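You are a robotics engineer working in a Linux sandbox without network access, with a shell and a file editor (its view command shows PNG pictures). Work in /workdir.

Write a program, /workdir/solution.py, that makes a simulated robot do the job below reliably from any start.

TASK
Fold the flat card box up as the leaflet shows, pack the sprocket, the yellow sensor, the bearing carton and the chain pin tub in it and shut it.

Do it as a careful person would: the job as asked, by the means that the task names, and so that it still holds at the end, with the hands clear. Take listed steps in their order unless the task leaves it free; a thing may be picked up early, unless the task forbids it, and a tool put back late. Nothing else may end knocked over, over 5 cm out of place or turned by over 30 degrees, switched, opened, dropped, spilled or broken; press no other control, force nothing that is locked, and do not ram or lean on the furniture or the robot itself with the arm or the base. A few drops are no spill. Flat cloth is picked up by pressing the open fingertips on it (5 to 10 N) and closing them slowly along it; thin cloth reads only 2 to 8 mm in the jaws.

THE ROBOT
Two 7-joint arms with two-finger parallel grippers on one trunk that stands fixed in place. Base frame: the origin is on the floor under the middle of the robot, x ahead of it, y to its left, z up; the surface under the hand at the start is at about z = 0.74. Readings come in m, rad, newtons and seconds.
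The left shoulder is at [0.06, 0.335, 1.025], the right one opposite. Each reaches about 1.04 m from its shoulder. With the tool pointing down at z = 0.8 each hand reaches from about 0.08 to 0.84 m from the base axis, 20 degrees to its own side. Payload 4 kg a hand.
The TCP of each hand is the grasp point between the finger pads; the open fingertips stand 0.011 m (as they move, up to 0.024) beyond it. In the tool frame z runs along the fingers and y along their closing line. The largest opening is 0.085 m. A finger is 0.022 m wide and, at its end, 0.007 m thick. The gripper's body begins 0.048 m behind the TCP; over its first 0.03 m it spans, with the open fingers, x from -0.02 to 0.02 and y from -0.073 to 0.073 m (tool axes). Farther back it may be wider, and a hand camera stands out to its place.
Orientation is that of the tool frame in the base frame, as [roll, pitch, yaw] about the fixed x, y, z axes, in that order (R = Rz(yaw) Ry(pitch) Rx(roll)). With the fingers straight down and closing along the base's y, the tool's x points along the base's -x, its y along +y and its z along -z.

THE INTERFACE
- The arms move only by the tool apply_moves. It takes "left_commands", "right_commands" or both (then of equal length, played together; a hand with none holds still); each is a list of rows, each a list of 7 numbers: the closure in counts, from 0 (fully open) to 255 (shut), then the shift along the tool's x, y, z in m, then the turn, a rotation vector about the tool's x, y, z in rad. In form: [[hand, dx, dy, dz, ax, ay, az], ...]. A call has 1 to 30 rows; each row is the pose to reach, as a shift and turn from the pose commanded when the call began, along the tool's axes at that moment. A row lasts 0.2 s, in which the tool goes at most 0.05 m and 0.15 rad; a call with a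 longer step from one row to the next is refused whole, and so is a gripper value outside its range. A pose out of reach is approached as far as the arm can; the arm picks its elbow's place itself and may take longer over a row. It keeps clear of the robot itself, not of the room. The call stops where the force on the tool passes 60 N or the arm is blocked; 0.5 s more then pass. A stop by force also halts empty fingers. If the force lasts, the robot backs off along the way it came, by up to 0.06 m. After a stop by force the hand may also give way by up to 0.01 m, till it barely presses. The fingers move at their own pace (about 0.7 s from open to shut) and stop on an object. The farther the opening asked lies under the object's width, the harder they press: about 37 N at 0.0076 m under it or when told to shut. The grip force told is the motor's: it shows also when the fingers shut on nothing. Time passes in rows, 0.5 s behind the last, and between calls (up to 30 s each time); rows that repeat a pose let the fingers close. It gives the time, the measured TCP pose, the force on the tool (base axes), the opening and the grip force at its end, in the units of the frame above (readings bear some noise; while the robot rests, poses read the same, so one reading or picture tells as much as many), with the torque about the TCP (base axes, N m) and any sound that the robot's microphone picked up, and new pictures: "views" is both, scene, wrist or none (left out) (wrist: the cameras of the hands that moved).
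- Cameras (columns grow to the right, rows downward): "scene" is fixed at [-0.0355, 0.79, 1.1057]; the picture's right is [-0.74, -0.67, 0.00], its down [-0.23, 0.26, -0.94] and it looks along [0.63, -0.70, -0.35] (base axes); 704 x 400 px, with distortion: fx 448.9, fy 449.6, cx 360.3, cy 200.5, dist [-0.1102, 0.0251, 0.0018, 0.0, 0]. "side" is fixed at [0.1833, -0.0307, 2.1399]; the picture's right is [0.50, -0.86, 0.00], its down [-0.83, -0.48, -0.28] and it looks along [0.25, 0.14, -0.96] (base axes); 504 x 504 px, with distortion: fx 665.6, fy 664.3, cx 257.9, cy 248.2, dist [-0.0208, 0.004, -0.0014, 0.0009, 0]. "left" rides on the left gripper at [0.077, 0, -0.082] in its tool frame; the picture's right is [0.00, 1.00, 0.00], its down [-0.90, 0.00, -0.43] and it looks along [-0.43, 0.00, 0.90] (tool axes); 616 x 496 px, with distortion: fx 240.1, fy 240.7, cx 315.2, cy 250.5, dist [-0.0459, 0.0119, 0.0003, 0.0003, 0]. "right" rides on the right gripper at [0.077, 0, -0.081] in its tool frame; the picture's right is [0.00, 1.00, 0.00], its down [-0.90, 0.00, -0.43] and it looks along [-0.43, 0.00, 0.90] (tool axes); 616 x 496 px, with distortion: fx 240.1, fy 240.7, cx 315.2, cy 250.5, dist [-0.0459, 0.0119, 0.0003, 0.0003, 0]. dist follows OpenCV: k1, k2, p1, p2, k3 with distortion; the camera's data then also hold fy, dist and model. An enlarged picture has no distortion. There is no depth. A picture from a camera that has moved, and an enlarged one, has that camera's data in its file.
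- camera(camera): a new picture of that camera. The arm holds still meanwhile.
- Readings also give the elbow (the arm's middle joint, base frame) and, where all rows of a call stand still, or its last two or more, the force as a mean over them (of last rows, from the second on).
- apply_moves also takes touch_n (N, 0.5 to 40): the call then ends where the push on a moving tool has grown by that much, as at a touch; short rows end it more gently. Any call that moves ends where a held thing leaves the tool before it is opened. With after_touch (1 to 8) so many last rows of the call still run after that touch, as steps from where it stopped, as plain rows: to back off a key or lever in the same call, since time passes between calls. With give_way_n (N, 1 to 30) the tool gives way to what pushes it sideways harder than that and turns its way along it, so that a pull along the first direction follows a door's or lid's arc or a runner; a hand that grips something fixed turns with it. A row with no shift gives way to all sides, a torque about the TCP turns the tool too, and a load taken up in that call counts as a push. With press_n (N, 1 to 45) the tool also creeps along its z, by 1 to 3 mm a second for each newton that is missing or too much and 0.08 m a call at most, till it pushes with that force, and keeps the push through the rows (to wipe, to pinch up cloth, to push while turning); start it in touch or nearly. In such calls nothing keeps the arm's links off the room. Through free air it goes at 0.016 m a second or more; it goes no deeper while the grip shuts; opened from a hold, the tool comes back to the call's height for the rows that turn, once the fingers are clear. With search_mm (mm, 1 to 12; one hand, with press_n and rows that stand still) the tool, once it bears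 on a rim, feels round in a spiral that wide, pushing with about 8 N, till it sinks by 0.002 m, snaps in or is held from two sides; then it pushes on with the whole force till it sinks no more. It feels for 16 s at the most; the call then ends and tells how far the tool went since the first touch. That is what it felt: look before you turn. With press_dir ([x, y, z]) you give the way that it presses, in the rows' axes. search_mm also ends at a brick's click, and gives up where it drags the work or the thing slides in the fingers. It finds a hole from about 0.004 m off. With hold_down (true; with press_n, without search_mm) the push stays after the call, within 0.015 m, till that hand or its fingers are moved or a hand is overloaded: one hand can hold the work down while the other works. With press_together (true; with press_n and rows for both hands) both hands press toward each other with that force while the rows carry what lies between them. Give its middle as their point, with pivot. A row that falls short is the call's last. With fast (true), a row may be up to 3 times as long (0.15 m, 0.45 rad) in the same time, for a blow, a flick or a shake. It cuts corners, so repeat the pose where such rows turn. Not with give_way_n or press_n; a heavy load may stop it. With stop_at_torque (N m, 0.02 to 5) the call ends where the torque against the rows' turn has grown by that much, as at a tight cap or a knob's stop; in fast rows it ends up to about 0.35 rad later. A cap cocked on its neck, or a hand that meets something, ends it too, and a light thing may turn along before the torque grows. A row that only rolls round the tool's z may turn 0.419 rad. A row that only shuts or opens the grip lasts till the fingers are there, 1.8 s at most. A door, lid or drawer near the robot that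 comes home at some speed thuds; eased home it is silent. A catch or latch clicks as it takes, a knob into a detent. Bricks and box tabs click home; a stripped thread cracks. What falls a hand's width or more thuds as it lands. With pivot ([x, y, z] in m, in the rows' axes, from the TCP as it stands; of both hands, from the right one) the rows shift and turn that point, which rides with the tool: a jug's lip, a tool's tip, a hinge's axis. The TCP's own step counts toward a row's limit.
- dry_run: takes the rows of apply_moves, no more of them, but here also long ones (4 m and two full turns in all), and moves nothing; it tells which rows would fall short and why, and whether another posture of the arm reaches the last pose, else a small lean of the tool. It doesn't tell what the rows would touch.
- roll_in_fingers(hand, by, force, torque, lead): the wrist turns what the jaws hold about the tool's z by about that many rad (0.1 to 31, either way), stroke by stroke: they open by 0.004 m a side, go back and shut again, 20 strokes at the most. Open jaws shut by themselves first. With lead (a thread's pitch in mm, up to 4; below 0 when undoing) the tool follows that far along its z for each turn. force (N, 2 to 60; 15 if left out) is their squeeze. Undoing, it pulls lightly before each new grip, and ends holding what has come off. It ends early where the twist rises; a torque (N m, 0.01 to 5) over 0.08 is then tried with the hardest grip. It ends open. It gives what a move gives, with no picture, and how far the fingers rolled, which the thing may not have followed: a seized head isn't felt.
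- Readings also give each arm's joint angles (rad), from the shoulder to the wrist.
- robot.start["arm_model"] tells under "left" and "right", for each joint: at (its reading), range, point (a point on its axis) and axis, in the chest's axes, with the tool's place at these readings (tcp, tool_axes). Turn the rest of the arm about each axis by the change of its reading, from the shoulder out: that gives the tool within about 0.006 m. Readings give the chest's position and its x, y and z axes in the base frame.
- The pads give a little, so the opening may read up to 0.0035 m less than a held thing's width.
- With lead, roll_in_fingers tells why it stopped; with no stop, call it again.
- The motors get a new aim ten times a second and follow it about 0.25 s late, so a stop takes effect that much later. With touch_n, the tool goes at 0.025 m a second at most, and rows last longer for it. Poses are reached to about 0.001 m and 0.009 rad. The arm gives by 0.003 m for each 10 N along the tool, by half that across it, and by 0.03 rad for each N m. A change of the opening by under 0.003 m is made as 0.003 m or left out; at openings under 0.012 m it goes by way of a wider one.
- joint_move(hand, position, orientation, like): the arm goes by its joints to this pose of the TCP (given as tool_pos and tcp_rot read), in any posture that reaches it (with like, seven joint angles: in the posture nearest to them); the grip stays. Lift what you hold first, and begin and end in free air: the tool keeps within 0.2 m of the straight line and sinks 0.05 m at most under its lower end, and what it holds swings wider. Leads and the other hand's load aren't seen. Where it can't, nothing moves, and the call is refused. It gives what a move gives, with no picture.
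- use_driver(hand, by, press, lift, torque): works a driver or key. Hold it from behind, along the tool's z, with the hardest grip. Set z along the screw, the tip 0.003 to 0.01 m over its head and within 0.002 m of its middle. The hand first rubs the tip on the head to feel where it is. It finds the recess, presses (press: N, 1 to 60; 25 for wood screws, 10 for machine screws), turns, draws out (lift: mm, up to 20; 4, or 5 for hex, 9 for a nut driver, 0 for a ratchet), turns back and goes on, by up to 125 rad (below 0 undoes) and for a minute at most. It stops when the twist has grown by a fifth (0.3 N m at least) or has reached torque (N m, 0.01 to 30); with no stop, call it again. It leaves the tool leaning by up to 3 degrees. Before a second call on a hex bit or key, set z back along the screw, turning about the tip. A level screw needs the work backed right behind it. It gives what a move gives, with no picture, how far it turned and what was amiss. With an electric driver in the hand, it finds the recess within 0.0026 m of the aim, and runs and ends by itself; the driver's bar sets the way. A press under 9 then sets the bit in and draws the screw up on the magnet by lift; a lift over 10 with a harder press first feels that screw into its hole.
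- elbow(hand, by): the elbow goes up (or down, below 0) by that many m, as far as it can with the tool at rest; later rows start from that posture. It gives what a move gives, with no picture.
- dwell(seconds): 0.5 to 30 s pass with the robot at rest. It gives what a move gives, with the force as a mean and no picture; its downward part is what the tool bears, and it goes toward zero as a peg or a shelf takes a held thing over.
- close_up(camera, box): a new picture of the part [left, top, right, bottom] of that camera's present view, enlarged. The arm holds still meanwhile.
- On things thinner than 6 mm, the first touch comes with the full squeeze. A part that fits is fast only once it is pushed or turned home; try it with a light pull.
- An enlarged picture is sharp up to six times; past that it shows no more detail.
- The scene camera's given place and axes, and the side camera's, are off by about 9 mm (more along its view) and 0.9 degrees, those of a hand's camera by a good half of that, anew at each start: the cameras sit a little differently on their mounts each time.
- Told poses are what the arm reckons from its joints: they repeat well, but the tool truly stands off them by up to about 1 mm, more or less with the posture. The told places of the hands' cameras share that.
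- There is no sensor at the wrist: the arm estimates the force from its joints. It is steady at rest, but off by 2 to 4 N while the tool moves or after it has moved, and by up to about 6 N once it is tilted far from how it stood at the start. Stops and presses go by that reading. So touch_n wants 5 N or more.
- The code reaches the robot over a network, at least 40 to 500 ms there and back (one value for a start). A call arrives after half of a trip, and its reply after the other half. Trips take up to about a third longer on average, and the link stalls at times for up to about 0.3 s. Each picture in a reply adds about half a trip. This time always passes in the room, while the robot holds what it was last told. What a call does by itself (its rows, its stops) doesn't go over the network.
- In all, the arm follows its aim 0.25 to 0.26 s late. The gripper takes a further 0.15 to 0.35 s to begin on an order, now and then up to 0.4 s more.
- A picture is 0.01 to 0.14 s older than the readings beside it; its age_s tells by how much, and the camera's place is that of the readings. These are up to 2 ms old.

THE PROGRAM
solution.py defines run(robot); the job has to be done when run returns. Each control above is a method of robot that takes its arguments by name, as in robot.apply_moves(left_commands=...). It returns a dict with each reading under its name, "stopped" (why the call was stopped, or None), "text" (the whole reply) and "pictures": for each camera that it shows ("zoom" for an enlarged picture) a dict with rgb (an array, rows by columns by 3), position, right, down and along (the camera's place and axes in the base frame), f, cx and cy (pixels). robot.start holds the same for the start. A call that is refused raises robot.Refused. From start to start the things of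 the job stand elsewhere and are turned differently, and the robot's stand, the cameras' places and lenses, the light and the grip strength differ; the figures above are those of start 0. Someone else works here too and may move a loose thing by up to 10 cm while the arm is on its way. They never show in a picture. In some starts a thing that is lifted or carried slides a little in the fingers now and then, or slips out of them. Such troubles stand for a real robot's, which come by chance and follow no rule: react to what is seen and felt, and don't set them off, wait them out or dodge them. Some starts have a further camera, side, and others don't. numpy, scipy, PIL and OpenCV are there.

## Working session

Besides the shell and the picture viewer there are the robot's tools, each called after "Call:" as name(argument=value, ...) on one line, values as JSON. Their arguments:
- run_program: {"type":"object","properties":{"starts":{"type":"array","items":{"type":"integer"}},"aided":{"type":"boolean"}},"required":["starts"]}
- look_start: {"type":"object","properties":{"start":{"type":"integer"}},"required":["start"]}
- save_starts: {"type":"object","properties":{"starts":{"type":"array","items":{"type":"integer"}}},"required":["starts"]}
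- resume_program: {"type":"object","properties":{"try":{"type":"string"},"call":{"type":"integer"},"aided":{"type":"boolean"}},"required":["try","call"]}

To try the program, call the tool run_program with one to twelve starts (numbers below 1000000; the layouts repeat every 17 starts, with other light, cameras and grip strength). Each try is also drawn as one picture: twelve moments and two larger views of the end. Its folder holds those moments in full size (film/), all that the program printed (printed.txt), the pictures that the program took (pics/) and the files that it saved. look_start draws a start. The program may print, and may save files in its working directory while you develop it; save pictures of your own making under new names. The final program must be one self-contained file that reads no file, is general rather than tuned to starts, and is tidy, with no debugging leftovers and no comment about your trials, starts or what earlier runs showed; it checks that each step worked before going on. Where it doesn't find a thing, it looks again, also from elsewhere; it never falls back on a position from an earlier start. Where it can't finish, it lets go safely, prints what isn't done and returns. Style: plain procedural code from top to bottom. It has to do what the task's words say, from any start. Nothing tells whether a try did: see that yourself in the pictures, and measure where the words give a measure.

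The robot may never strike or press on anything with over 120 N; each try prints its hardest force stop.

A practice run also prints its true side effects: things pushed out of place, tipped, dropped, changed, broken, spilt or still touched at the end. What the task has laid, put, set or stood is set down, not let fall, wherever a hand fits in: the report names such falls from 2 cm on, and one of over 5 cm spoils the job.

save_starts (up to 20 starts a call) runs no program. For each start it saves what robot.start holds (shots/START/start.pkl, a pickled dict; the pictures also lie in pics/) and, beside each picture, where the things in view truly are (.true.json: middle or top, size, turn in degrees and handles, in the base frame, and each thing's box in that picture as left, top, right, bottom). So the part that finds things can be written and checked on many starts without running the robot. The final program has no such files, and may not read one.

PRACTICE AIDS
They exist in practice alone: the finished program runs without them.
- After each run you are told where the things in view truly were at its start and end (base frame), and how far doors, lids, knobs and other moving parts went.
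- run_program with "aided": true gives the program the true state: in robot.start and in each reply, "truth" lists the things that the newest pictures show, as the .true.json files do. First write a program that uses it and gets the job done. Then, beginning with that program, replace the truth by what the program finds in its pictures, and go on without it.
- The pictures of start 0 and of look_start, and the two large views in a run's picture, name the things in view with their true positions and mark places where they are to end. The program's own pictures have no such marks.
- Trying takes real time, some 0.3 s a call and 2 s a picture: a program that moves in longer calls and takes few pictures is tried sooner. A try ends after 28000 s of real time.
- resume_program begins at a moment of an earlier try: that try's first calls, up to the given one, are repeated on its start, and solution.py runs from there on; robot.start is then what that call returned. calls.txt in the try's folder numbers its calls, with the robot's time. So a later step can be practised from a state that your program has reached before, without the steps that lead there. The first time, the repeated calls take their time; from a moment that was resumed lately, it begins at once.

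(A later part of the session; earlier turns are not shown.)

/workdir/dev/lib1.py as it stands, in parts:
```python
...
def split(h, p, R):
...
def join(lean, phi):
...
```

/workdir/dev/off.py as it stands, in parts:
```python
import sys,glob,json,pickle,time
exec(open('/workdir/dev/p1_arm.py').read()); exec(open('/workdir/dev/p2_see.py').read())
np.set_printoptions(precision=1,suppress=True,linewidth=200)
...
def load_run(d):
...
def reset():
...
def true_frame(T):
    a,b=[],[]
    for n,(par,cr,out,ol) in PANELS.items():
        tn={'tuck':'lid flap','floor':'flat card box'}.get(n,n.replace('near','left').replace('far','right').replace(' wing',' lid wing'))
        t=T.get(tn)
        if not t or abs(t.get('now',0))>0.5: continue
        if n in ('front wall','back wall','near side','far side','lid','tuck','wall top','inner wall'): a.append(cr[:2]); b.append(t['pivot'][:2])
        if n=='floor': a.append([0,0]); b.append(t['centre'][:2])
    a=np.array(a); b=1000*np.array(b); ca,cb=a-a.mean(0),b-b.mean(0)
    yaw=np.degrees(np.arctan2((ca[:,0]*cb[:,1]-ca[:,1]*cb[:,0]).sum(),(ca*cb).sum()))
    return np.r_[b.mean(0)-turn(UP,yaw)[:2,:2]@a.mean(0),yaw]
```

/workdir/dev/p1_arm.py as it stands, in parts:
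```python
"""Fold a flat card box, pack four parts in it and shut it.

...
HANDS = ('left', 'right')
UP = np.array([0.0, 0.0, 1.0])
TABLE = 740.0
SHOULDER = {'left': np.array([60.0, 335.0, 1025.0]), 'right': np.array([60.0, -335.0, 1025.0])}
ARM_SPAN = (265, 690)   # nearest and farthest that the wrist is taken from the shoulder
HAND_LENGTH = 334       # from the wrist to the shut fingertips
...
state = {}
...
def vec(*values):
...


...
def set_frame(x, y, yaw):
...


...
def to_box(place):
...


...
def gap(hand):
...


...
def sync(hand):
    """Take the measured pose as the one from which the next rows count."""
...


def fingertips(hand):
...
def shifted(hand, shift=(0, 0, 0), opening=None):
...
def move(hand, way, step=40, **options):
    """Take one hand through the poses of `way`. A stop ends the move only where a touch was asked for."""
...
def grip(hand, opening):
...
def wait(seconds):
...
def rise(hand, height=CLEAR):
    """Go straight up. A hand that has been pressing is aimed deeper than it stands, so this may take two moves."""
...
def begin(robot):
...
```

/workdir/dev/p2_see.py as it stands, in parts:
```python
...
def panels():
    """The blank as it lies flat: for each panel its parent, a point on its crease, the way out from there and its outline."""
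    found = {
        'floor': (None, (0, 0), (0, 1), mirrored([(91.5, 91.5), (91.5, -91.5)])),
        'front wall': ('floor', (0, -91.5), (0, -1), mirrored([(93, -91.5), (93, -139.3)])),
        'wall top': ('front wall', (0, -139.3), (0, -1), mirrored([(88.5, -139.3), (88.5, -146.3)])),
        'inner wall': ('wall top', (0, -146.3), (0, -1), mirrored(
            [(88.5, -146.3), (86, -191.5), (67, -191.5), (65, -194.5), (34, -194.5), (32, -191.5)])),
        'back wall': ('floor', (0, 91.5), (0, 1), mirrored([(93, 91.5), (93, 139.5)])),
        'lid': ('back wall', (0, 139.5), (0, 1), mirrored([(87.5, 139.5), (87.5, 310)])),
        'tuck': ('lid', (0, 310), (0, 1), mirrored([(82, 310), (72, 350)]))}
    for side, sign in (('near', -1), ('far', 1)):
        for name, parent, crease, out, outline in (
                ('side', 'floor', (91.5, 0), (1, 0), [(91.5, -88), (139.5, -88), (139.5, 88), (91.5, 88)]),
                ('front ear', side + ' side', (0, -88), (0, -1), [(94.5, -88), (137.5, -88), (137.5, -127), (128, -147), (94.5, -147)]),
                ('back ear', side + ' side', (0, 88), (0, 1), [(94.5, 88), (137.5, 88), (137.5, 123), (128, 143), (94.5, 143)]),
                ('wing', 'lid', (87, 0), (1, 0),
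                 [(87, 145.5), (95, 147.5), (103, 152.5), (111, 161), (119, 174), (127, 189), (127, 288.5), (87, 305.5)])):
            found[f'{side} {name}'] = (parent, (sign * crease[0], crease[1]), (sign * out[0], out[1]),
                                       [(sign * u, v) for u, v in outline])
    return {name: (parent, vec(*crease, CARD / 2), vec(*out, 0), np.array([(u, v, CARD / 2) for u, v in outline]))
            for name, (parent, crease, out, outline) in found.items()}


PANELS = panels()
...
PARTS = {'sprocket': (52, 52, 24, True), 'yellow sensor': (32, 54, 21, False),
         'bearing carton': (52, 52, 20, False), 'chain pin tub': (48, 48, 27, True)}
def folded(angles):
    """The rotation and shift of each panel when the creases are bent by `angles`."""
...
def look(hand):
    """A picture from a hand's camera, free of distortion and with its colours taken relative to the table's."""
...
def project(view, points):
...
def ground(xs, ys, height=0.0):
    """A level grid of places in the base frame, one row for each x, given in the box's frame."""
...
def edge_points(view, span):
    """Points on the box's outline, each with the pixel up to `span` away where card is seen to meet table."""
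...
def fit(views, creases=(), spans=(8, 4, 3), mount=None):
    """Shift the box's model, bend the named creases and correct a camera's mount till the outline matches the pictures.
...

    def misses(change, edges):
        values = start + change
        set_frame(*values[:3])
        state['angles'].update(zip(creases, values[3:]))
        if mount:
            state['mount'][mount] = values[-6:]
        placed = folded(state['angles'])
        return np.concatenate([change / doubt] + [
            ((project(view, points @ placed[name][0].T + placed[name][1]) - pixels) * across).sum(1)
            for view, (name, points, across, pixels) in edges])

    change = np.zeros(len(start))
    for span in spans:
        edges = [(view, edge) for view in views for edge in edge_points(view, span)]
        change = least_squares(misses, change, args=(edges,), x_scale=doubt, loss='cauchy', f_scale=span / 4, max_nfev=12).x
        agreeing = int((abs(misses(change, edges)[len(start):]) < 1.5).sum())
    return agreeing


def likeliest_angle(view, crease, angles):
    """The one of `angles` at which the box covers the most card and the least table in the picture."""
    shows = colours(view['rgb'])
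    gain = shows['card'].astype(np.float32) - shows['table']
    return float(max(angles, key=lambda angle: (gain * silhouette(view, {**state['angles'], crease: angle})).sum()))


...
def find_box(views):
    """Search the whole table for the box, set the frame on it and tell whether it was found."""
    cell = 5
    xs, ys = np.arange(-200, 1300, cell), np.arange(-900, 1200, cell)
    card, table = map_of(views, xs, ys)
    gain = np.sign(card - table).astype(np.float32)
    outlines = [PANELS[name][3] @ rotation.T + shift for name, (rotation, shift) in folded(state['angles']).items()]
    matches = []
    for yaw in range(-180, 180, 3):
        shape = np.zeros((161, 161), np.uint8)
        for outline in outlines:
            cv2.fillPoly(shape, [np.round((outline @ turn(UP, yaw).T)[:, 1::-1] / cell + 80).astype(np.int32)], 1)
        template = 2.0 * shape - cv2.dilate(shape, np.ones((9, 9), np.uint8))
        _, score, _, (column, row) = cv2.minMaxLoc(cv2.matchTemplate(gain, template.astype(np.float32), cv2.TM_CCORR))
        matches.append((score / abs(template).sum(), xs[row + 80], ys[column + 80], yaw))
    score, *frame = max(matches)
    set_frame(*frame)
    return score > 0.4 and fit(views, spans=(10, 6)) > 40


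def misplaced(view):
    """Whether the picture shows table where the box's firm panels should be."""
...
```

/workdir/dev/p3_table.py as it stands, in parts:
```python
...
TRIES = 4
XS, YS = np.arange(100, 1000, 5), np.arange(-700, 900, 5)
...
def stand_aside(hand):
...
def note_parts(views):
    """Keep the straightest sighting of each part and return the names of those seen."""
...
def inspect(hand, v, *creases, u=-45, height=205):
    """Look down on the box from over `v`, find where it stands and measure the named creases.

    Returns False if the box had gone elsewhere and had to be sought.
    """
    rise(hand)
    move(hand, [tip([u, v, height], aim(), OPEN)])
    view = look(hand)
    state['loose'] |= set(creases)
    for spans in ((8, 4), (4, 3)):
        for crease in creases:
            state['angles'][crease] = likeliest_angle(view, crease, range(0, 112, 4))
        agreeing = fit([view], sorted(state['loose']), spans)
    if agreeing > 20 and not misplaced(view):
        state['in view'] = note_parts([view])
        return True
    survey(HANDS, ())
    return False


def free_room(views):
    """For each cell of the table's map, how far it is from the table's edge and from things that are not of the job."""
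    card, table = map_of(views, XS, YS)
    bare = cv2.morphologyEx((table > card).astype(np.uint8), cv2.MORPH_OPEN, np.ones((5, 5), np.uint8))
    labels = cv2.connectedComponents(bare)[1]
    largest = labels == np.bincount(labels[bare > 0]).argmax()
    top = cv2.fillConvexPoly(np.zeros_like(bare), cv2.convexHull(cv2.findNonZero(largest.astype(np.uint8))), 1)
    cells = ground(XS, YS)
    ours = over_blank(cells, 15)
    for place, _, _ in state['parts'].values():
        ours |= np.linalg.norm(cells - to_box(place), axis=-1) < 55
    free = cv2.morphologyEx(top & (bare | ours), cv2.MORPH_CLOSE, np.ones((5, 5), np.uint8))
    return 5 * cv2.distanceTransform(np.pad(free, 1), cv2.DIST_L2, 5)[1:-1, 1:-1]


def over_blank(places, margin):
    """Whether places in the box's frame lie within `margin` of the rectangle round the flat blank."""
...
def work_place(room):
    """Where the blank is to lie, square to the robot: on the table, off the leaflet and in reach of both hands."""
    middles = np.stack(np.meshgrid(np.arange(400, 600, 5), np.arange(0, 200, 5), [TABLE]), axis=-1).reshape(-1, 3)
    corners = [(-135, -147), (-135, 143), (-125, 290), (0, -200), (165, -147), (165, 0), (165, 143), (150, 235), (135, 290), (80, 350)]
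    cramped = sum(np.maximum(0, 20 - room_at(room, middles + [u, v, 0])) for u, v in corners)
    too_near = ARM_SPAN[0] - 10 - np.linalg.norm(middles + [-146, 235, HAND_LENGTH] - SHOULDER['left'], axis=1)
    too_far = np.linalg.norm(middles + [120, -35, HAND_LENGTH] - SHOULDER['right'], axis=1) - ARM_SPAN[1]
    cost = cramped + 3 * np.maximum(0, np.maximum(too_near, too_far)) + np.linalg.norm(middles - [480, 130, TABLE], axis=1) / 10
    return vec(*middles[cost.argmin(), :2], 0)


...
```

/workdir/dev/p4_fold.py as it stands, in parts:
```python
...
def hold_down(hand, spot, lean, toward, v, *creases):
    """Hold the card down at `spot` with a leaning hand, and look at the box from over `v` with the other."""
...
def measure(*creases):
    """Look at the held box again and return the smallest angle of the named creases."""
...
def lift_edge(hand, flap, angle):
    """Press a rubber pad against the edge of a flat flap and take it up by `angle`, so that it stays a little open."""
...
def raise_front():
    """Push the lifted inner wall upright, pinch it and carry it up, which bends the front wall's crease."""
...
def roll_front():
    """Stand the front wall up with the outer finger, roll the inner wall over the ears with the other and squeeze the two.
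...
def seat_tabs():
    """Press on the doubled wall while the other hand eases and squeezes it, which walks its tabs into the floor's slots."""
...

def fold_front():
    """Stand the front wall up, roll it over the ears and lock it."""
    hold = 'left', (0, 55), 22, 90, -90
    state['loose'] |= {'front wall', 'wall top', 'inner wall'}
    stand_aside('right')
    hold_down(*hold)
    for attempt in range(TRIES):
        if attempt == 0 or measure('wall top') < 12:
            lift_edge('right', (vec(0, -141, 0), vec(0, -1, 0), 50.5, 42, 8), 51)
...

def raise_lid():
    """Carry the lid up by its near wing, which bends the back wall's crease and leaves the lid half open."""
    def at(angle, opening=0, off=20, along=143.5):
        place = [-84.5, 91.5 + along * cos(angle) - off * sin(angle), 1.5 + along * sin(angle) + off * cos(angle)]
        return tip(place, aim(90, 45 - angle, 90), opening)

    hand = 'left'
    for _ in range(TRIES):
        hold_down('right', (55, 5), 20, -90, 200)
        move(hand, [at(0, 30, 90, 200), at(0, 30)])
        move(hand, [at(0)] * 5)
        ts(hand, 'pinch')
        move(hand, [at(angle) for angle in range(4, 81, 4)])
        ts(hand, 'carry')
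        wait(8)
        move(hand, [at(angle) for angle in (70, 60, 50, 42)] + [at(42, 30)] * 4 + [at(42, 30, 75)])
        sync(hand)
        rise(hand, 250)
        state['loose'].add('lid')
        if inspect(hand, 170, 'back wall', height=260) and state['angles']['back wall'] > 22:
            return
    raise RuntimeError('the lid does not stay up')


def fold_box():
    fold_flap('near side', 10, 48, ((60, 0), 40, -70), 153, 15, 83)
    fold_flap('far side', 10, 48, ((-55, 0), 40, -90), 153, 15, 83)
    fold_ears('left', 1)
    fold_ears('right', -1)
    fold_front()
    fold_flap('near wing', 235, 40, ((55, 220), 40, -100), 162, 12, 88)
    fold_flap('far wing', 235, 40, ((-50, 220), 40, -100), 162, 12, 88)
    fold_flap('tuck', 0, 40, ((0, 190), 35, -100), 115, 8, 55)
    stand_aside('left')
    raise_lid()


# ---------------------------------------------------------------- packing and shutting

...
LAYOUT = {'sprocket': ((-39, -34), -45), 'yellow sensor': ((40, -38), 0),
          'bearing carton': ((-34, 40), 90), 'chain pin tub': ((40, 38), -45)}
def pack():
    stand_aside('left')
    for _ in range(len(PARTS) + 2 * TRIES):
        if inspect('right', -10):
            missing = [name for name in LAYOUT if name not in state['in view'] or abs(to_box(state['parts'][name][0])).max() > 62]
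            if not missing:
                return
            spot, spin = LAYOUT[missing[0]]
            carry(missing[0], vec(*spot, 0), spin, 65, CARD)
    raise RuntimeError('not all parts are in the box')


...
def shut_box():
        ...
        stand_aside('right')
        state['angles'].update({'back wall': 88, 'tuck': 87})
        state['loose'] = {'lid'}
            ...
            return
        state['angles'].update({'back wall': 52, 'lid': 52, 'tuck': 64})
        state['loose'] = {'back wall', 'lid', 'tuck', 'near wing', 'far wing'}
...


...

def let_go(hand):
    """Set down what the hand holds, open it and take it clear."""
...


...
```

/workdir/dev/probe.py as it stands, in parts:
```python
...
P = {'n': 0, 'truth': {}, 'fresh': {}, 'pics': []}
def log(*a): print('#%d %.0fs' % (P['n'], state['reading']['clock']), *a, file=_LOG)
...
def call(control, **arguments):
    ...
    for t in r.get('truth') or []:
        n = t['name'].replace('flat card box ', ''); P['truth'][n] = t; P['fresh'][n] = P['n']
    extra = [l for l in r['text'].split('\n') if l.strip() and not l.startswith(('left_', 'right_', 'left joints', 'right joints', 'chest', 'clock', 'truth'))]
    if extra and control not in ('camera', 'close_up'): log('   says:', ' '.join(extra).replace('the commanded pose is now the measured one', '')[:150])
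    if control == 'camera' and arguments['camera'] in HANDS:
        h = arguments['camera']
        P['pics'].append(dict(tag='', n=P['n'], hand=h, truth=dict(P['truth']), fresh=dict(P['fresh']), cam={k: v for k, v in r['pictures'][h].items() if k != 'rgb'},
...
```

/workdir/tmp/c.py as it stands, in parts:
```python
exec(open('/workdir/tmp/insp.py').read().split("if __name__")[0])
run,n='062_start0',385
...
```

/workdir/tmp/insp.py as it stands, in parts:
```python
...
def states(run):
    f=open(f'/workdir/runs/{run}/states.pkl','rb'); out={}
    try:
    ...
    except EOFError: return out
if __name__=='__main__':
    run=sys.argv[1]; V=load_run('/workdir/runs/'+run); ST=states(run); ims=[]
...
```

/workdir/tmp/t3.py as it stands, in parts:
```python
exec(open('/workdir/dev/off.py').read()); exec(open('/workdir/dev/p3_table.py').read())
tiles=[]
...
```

```bash
cd /workdir && cp dev/p2_see.py tmp/p2_old.py && python3 - <<'E'
s=open('dev/p2_see.py').read()
a=s.index("    def misses(change, edges):"); b=s.index("def likeliest_angle")
s=s[:a]+'''    def misses(change, edges):
        values = start + change
        set_frame(*values[:3])
        state['angles'].update(zip(creases, values[3:]))
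        if mount:
            state['mount'][mount] = values[-6:]
        placed = folded(state['angles'])
        return np.concatenate([[]] + [((project(view, points @ placed[name][0].T + placed[name][1]) - pixels) * across).sum(1)
                                      for view, (name, points, across, pixels) in edges])

    def costs(change, edges, scale):
        miss = misses(change, edges) / scale
        return np.concatenate([change / doubt, scale * np.sign(miss) * np.sqrt(np.log1p(miss ** 2))])

    change = np.zeros(len(start))
    for span in spans:
        edges = [(view, edge) for view in views for edge in edge_points(view, span)]
        change = least_squares(costs, change, args=(edges, span / 4), x_scale=doubt, max_nfev=12).x
        agreeing = int((abs(misses(change, edges)) < 1.5).sum())
    return agreeing


'''+s[b:]
open('dev/p2_see.py','w').write(s)
E
cat > tmp/evalinsp.py <<'E'
import re,copy
exec(open('/workdir/tmp/insp.py').read().split("if __name__")[0])
if sys.argv[1]=='old': exec(open('/workdir/tmp/p2_old.py').read())
def ab(n): return ''.join(w[0] for w in n.split()).upper() if ' ' in n else n
def tn(n): return {'tuck': 'lid flap', 'floor': 'flat card box'}.get(n, n.replace('near', 'left').replace('far', 'right').replace(' wing', ' lid wing'))
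from multiprocessing import Pool
def one(run):
    V=load_run('/workdir/runs/'+run); ST=states(run); out=[]
    for l in open('/workdir/runs/'+run+'/log.txt'):
        m=re.match(r'#(\d+) \d+s inspect . ok',l)
        if not m: continue
        n=int(m.group(1)); v=[v for v in V if v['meta']['n']==n][0]; reset(); state.update(copy.deepcopy(ST[n-1]))
        cr=[]
        for a in re.findall(r'(\w+)~',l):
            c=[k for k in PANELS if ab(k)==a]
            if a=='FW': c=['front wall' if 'wall top' in state['loose'] else 'far wing']
            cr+=c
        state['loose']|=set(cr)
        for spans in ((8,4),(4,3)):
            for c in cr: state['angles'][c]=likeliest_angle(v,c,range(0,112,4))
            k=fit([v],sorted(state['loose']),spans)
        T=v['meta']['truth']; F=v['meta']['fresh']
        if F.get('flat card box',0)<n: continue
        b=T['flat card box']; e=to_box(1000*vec(*b['centre']))[:2]
        out.append((run,n,e,k,misplaced(v),{c:state['angles'][c]-T[tn(c)]['now'] for c in cr if F.get(tn(c),0)>=n}))
    return out
R=sum(Pool(6).map(one,[r.split('/')[-1] for r in sorted(glob.glob('/workdir/runs/'+sys.argv[2]+'*'))]),[])
E_=np.array([r[2] for r in R]); print(len(R),'rms',np.sqrt((E_**2).mean(0)),'max',abs(E_).max(0),'min agree',min(r[3] for r in R),'mis',sum(r[4] for r in R))
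d={}
for r in R:
    for c,e in r[5].items(): d.setdefault(c,[]).append(e)
for c,e in d.items(): print(c,np.round(sorted(e)).astype(int).tolist())
E
nproc; python3 tmp/evalinsp.py old 062; python3 tmp/evalinsp.py new 062
```

```text
2
194 rms [1.4 1.6] max [3.4 4. ] min agree 56 mis 0
near side [-5, -4, -2, -2, -2, -2, -2, -2, -2, -2, -2, -1, -1, -1, -1, -1, -1, -1, -1, -1, -1, 0]
far side [-2, -2, -2, -2, -2, -1, -1, -1, -1, -1, -1, -1, 0, 0, 0, 0, 0, 0, 0, 0, 1, 2]
near back ear [0, 1, 1, 1, 1]
far back ear [4, 5, 9, 9, 14]
near front ear [-1, -1, 1, 12, 17]
front wall [-3, -1, -1, -1, 0, 0, 0, 0, 0, 0]
near wing [-5, -3, -3, -2, -2, -2, -2, -2, -2, -2, -2, -2, -1, -1, -1, -1, -1, -1, -1]
far wing [-3, -2, -1, -1, -1, -1, -1, 0, 0, 2, 4, 7, 9, 11, 13, 28, 28]
tuck [-11, -10, -10, -9, -8, -5, -4, -3, -3, -2, -2, -2, -1, -1, -1]
back wall [-2, -2, -2, -2, -1]
lid [-3]
194 rms [1.4 1.6] max [3.4 3.9] min agree 56 mis 0
near side [-5, -4, -2, -2, -2, -2, -2, -2, -2, -2, -2, -1, -1, -1, -1, -1, -1, -1, -1, -1, 1, 2]
far side [-3, -2, -2, -2, -2, -1, -1, -1, -1, -1, -1, -1, 0, 0, 0, 0, 0, 0, 0, 0, 1, 1]
near back ear [0, 3, 4, 4, 5]
far back ear [5, 9, 10, 13, 14]
near front ear [-1, 3, 7, 12, 17]
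front wall [-3, -1, -1, -1, 0, 0, 0, 0, 1, 2]
near wing [-7, -4, -4, -3, -2, -2, -2, -2, -2, -2, -2, -2, -2, -1, -1, -1, -1, -1, -1]
far wing [-2, -2, -2, -1, -1, -1, 0, 0, 1, 1, 1, 7, 7, 9, 10, 12, 30]
tuck [-14, -14, -13, -11, -8, -5, -4, -4, -3, -3, -2, -1, -1, 0, 0]
back wall [-2, -2, -2, -1, -1]
lid [-3]
```

```bash
cd /workdir && ./lg 062_start6 'FW~8' 32 | cut -c1-150;  grep -h "FW~\|tuck~" runs/062_start[0234]/log.txt | sed 's/.*\] \([A-Za-z]*~\)/\1/; s/err.*true//' | cut -c1-40 | paste - - - - - - -
```

```text
== runs/062_start6
#220 494s inspect r ok [474.2 52 -0.5] FW~88.1 err[0 0] y-0.5 true: FW=89.4 WT=91.3 IW=87.8
#226 505s inspect l ok [474 58.8 -0.8] NW~-1.2 err[3 -3] y-0.2 true:
#234 524s inspect l ok [482.3 60.9 -1 ] NW~12.5 err[3 -3] y0.0 true: NW=15.7
#238 544s held l tip [-30 235 16] F [-1 -1 4] w56.3 g1 err[3 -3] y0.0 true: NW=158.2
#241 550s inspect l ok [482.6 61 -1 ] NW~92.9 err[2 -3] y0.0 true: NW=94.7
#249 563s inspect l ok [478.5 59.1 -0.3] FW~28.6 err[3 -3] y0.3 true:
#257 582s inspect l ok [482.5 59.8 0.4] FW~27.8 err[-1 -3] y-0.4 true: FW=15.3
#261 603s held l tip [31 235 19] F [0 -1 6] w56.3 g1 err[-1 -3] y-0.4 true: FW=152.9
#264 610s inspect l ok [481.9 60.4 0.2] FW~89.9 err[0 -3] y-0.2 true: FW=91.4
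#272 623s inspect l ok [484.4 61 0.5] tuck~-3.0 err[-1 -4] y-0.5 true:
#280 639s inspect l ok [484.4 60 0.4] tuck~14.5 err[0 -3] y-0.4 true: tuck=24.7
#284 655s held l tip [0 271 33] F [1 4 0] w56.3 g1 err[0 -2] y-0.4 true: tuck=112.2
#287 660s inspect l ok [484.5 60.1 0.4] tuck~63.8 err[0 -2] y-0.4 true: tuck=65.6
#295 673s inspect l ok [481.9 56.7 0.1] err[2 -1] y-0.1 true:
#298 681s pinch l tip [-85 235 21] F [1 0 -3] w2.8 g26 err[3 0] y-0.1 true: NW=89.9
#299 686s says: left hand out of reach, approached as far as the arm can: row 20 (row 20: the arm would meet the other arm; short by 0.004 m and 0.017
#300 686s carry l tip [-84 102 146] F [2 3 -2] w2.8 g26 err[4 1] y-0.1 true: BW=78.3 lid=1.4
#305 704s inspect l ok [487.5 60.3 0.7] BW~30.8 err[0 -1] y-0.7 true: BW=32.6 lid=-0.6
#310 712s inspect r ok [482 55.6 -0.5] err[2 1] y0.5 true:
#316 723s pick sprocket True w52.4 g31 vis err [3 1] tilt 0
#319 730s STOP 5 (right hand): touch
#323 735s carry sprocket True to [443 22] off [-3 1] vis err [-1 -1] tilt 0
#325 736s inspect r ok [482.3 55.8 -0.4] err[2 1] y0.4 true:
#331 748s pick yellow sensor True w31.9 g31 vis err [-2 -2] tilt 0
#334 755s STOP 5 (right hand): touch
#338 759s carry yellow sensor True to [522 17] off [-2 0] vis err [-6 1] tilt 0
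#340 761s inspect r ok [482.9 55.4 -0.6] err[1 2] y0.6 true:
#346 773s STOP 3 (right hand): left; 
#347 774s pick bearing carton False w0.0 g17 vis err [3 2] tilt 0
#351 779s carry bearing carton False to [449 96] off [96 -414] vis err [3 2] tilt 0
#353 781s inspect r ok [482 55.7 -0.5] err[2 1] y0.5 true:
#359 792s pick bearing carton True w52.1 g30 vis err [2 2] tilt 0
Stopped, because the right hand could not finish a move (out of reach). Not done: shutting the box.
The right hand is not clear, because the right hand could not finish a move (out of reach).
FW~47.4 : FW=47.7 WT=36.3 IW=2.3	FW~89.1 : IW=88.4	FW~-0.3 :	FW~22.4 : FW=11.6	FW~89.0 : FW=90.9	tuck~-4.6 :	tuck~10.4 : tuck=20.8
tuck~63.0 : tuck=63.9	FW~45.4 : FW=46.8 WT=32.4 IW=8.6	FW~88.7 : FW=89.4 IW=89.6	FW~28.1 :	FW~30.8 : FW=22.3	FW~91.6 : FW=92.0	tuck~-1.6 :
tuck~12.3 : tuck=20.5	tuck~64.3 : tuck=65.7	FW~43.2 : FW=46.4 WT=6.8 IW=37.7	FW~89.3 : WT=85.7	FW~-2.3 :	FW~-1.1 :	FW~0.3 :
FW~26.3 : FW=22.0	FW~95.2 : FW=94.8	tuck~-1.3 :	tuck~13.7 : tuck=22.3	tuck~62.0 : tuck=65.1	FW~45.3 : FW=45.4 WT=35.4 IW=5.2	FW~89.1 : IW=88.4
FW~-0.8 :	FW~27.5 : FW=20.4	FW~94.4 : FW=92.5	tuck~-4.0 :	tuck~10.9 : tuck=21.4	tuck~63.8 : tuck=65.3	
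```

```bash
cd /workdir && python3 - <<'E'
s=open('dev/p3_table.py').read()
a=s.index("    labels = cv2.connectedComponents(bare)[1]"); b=s.index("    free = cv2.morphologyEx(top")
s=s[:a]+'''    cells = ground(XS, YS)
    ours = over_blank(cells, 15)
    for place, _, _ in state['parts'].values():
        ours |= np.linalg.norm(cells - to_box(place), axis=-1) < 55
    labels = cv2.connectedComponents(bare | ours)[1]
    largest = bare & (labels == np.bincount(labels[bare > 0]).argmax())
    top = cv2.fillConvexPoly(np.zeros_like(bare), cv2.convexHull(cv2.findNonZero(largest)), 1)
'''+s[b:]
s=s.replace("""    too_near = ARM_SPAN[0] - 10 - np.linalg.norm(middles + [-146, 235, HAND_LENGTH] - SHOULDER['left'], axis=1)
    too_far = np.linalg.norm(middles + [120, -35, HAND_LENGTH] - SHOULDER['right'], axis=1) - ARM_SPAN[1]
    cost = cramped + 3 * np.maximum(0, np.maximum(too_near, too_far)) + np.linalg.norm(middles - [480, 130, TABLE], axis=1) / 10
""","""    spans = [np.linalg.norm(middles + [u, v, HAND_LENGTH] - SHOULDER[hand], axis=1)
             for hand, u, v in (('left', -146, 235), ('left', 157, 10), ('right', 120, -35))]
    strain = np.maximum(0, np.maximum(ARM_SPAN[0] - 10 - np.min(spans, axis=0), np.max(spans, axis=0) - ARM_SPAN[1]))
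    cost = cramped + 3 * strain + np.linalg.norm(middles - [480, 130, TABLE], axis=1) / 10
""")
s=s.replace("""    view = look(hand)
    state['loose'] |= set(creases)""","""    view = state['view'] = look(hand)
    state['loose'] |= set(creases)""")
s=s.replace("""    if agreeing > 20 and not misplaced(view):
        state['in view'] = note_parts([view])
        return True""","""    if agreeing > 20 and not misplaced(view):
        return True""")
open('dev/p3_table.py','w').write(s)

s=open('dev/p2_see.py').read()
s=s.replace("""    for yaw in range(-180, 180, 3):
""","""    for yaw in state['frame'][2] + np.arange(-42, 43, 3) if state['angles'] else range(-180, 180, 3):
""")
open('dev/p2_see.py','w').write(s)

s=open('dev/p4_fold.py').read()
s=s.replace("hold_down('right', (55, 5), 20, -90, 200)","hold_down('right', (45, 5), 22, -60, 200)")
s=s.replace("""            missing = [name for name in LAYOUT if name not in state['in view'] or abs""","""            seen = note_parts([state['view']])
            missing = [name for name in LAYOUT if name not in seen or abs""")
a=s.index("        state['angles'].update({'back wall': 88, 'tuck': 87})"); b=s.index("        state['angles'].update({'back wall': 52")
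s=s[:a]+'''        state['angles'].update({'back wall': 88, 'lid': 92, 'tuck': 87})
        state['loose'].clear()
        rise('left', 250)
        wait(5)
        shut = any(inspect('left', 0, u=50, height=230) for _ in range(2)) and likeliest_angle(state['view'], 'lid', range(0, 93, 2)) > 86
        stand_aside('left')
        if shut:
            return
'''+s[b:]
open('dev/p4_fold.py','w').write(s)
E
cat > tmp/c.py <<'E'
exec(open('/workdir/tmp/insp.py').read().split("if __name__")[0])
exec(open('/workdir/dev/p3_table.py').read())
for run,n in (('062_start0',385),('062_start6',406),('062_start4',370),('062_start2',413),('062_start3',410)):
    V=load_run('/workdir/runs/'+run); v=[v for v in V if v['meta']['n']==n][0]; ST=states(run); reset(); state.update(ST[n-1]); state['angles']['lid']=92; state['loose']=set()
    k=[fit([v],[],sp) for sp in ((8,4),(4,3))]; print(run,k,misplaced(v),likeliest_angle(v,'lid',range(0,93,2)))
ms=[]
for run in ('062_start0','062_start1','062_start2','062_start3','062_start4','062_start6'):
    V=load_run('/workdir/runs/'+run); ST=states(run)
    n=V[9]['meta']['n']; reset(); state.update(ST[n]); room=free_room(V[:4])
    print(state['frame'], work_place(room))
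    ms.append(cv2.applyColorMap(np.clip(room*4,0,255).astype(np.uint8),cv2.COLORMAP_VIRIDIS)[::-1,::-1])
cv2.imwrite('/workdir/tmp/m.png',np.vstack([np.hstack(ms[:3]),np.hstack(ms[3:])]))
E
python3 tmp/c.py; grep -n "wall top\|tuck" runs/049_start0/log.txt | tail -3 | cut -c1-150; tail -12 runs/049_start0/log.txt | cut -c1-150
```

```text
062_start0 [154, 133] False 90.0
062_start6 [104, 97] False 90.0
062_start4 [148, 142] False 92.0
062_start2 [125, 113] False 90.0
062_start3 [135, 135] False 90.0
[524.9 112.   33.8] [515.  75.   0.]
[524.4 139.  -27.5] [510.  85.   0.]
[526.5 198.5   4.3] [480. 125.   0.]
[398.2 149.1 -23. ] [480. 125.   0.]
[468.1 154.8  -8.4] [480. 125.   0.]
[492.  167.7  40.7] [480. 125.   0.]
90:#467 1215s tuck r tip [  0. -76.  86.] F [ 2. -2.  0.] w0.0 g30 err[-2.  0.] y0.1 true:
92:#472 1224s down l tip [  0. -17.  78.] F [-13.  12.  44.] w0.0 g27 err[-2.  2.] y0.1 true: lid=76.7 tuck=93.4
93:#480 1250s inspect l ok [539.2  88.2  -0.5] lid~78.7 err[-1.  0.] y0.5 true: lid=81.2 tuck=88.1
#434 1126s inspect r ok [537.7  84.6   0. ]  err[-2.  0.] y-0.0 true:
#439 1144s shut 68 l tip [ 1. -8. 96.] F [1. 3. 0.] w0.0 g30 err[-2.  0.] y-0.0 true:
#442 1149s tuck r tip [  1. -77.  86.] F [ 1. -2.  0.] w0.0 g30 err[-2.  0.] y-0.0 true:
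#444 1152s in r tip [  0. -80.  63.] F [ 1. -2.  1.] w0.0 g30 err[-2.  2.] y-0.0 true:
#447 1158s down l tip [  1. -18.  78.] F [-13.  11.  44.] w0.0 g27 err[-1.  2.] y-0.0 true: lid=76.7 tuck=93.4
#455 1183s inspect l ok [538.3  86.6  -0.5] lid~78.8 err[-1. -1.] y0.5 true: lid=81.2 tuck=88.1
#459 1192s inspect r ok [538.6  85.7  -0.1]  err[-2.  0.] y0.1 true: NBE=89.5
#464 1210s shut 68 l tip [-1. -7. 96.] F [0. 0. 1.] w0.0 g30 err[-2.  0.] y0.1 true:
#467 1215s tuck r tip [  0. -76.  86.] F [ 2. -2.  0.] w0.0 g30 err[-2.  0.] y0.1 true:
#469 1219s in r tip [  0. -80.  63.] F [ 2. -3.  1.] w0.0 g30 err[-2.  3.] y0.1 true:
#472 1224s down l tip [  0. -17.  78.] F [-13.  12.  44.] w0.0 g27 err[-2.  2.] y0.1 true: lid=76.7 tuck=93.4
#480 1250s inspect l ok [539.2  88.2  -0.5] lid~78.7 err[-1.  0.] y0.5 true: lid=81.2 tuck=88.1
```

View /workdir/tmp/m.png

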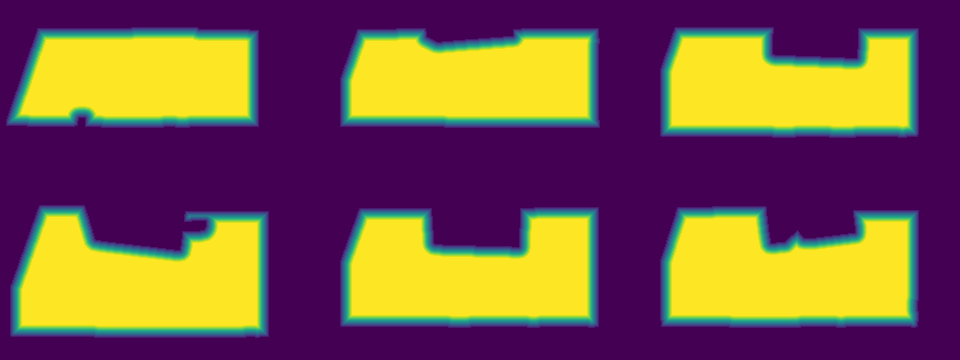

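```bash
cd /workdir && python3 - <<'E'
s=open('dev/p4_fold.py').read()
a=s.index("def fold_front():"); b=s.index("def raise_lid():")
s=s[:a]+'''def hold_for_front():
    state['loose'] |= {'front wall', 'wall top', 'inner wall'}
    stand_aside('right')
    hold_down('left', (0, 55), 22, 90, -90)


def stand_front():
    hold_for_front()
    for attempt in range(TRIES):
        if attempt == 0 or measure('wall top') < 12:
            lift_edge('right', (vec(0, -141, 0), vec(0, -1, 0), 50.5, 42, 8), 51)
            measure('wall top')
        raise_front()
        if measure('front wall') > 30:
            return
    raise RuntimeError('the front wall does not stay up')


def lock_front():
    for attempt in range(TRIES):
        hold_for_front()
        if roll_front():
            seat_tabs()
        else:
            grip('right', 70)
        state['angles'].update({'wall top': 90, 'inner wall': 90})
        inspect('right', -90, 'front wall')
        if state['angles']['front wall'] > 80 and (state['clicks'] >= 2 or attempt > 0):
            state['angles'].update({name: 90 for name in state['loose']})
            state['loose'].clear()
            return
        state['angles'].update({'wall top': 50, 'inner wall': 55})
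    raise RuntimeError('the front wall does not lock')


'''+s[b:]
a=s.index("def fold_box():"); b=s.index("# ---------------------------------------------------------------- packing")
s=s[:a]+s[b:]
s=s.replace("""    hand = 'left'
    for _ in range(TRIES):
        hold_down('right', (45, 5)""","""    hand = 'left'
    stand_aside(hand)
    for _ in range(TRIES):
        hold_down('right', (45, 5)""")
a=s.index("def let_go(hand):")
s=s[:a]+'''STEPS = [('making room', make_room),
         ('the near side', fold_flap, 'near side', 10, 48, ((60, 0), 40, -70), 153, 15, 83),
         ('the far side', fold_flap, 'far side', 10, 48, ((-55, 0), 40, -90), 153, 15, 83),
         ('the back ears', fold_ears, 'left', 1),
         ('the front ears', fold_ears, 'right', -1),
         ('standing the front wall up', stand_front),
         ('locking the front wall', lock_front),
         ('the near wing', fold_flap, 'near wing', 235, 40, ((55, 220), 40, -100), 162, 12, 88),
         ('the far wing', fold_flap, 'far wing', 235, 40, ((-50, 220), 40, -100), 162, 12, 88),
         ('the tuck', fold_flap, 'tuck', 0, 40, ((0, 190), 35, -100), 115, 8, 55),
         ('raising the lid', raise_lid),
         ('packing the parts', pack),
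         ('shutting the box', shut_box)]


def let_go(hand):
    """Set down what the hand holds, open it and take it clear."""
    sync(hand)
    if state[hand][2] == 0 and gap(hand) > 1.5:
        if any(abs(gap(hand) - size[0]) < 3 for size in PARTS.values()):
            move(hand, [shifted(hand, -fingertips(hand)[2] * UP)], touch_n=7)
        grip(hand, gap(hand) + 20)
    stand_aside(hand)


def succeeds(name, step, *arguments):
    try:
        step(*arguments)
        return True
    except (RuntimeError, state['robot'].Refused) as trouble:
        print(f'Trouble with {name}: {trouble}.')
        return False


def run(robot):
    begin(robot)
    for number, step in enumerate(STEPS):
        for _ in range(2):
            if succeeds(*step):
                break
            for hand in sorted(HANDS, key=gap, reverse=True):
                succeeds(f'clearing the {hand} hand', let_go, hand)
        else:
            print(f'Not done: {", ".join(name for name, *_ in STEPS[number:])}.')
            return
    print('The box is folded, packed and shut.')
'''
open('dev/p4_fold.py','w').write(s)
s=open('dev/probe.py').read()
s=s.replace("""n = t['name'].replace('flat card box ', ''); P['truth'][n] = t""","""n = t['name'].replace('flat card box ', '')
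        if n in (*PARTS, 'flat card box', 'leaflet') and n in P['truth']:
            d = 1000 * (vec(*t['centre']) - P['truth'][n]['centre'])
            if np.linalg.norm(d) > 15: log('   moved', n, d.round(), 'since #%d' % P['fresh'][n])
        P['truth'][n] = t""")
open('dev/probe.py','w').write(s)
E
./mk probe
```

```text
ok
```

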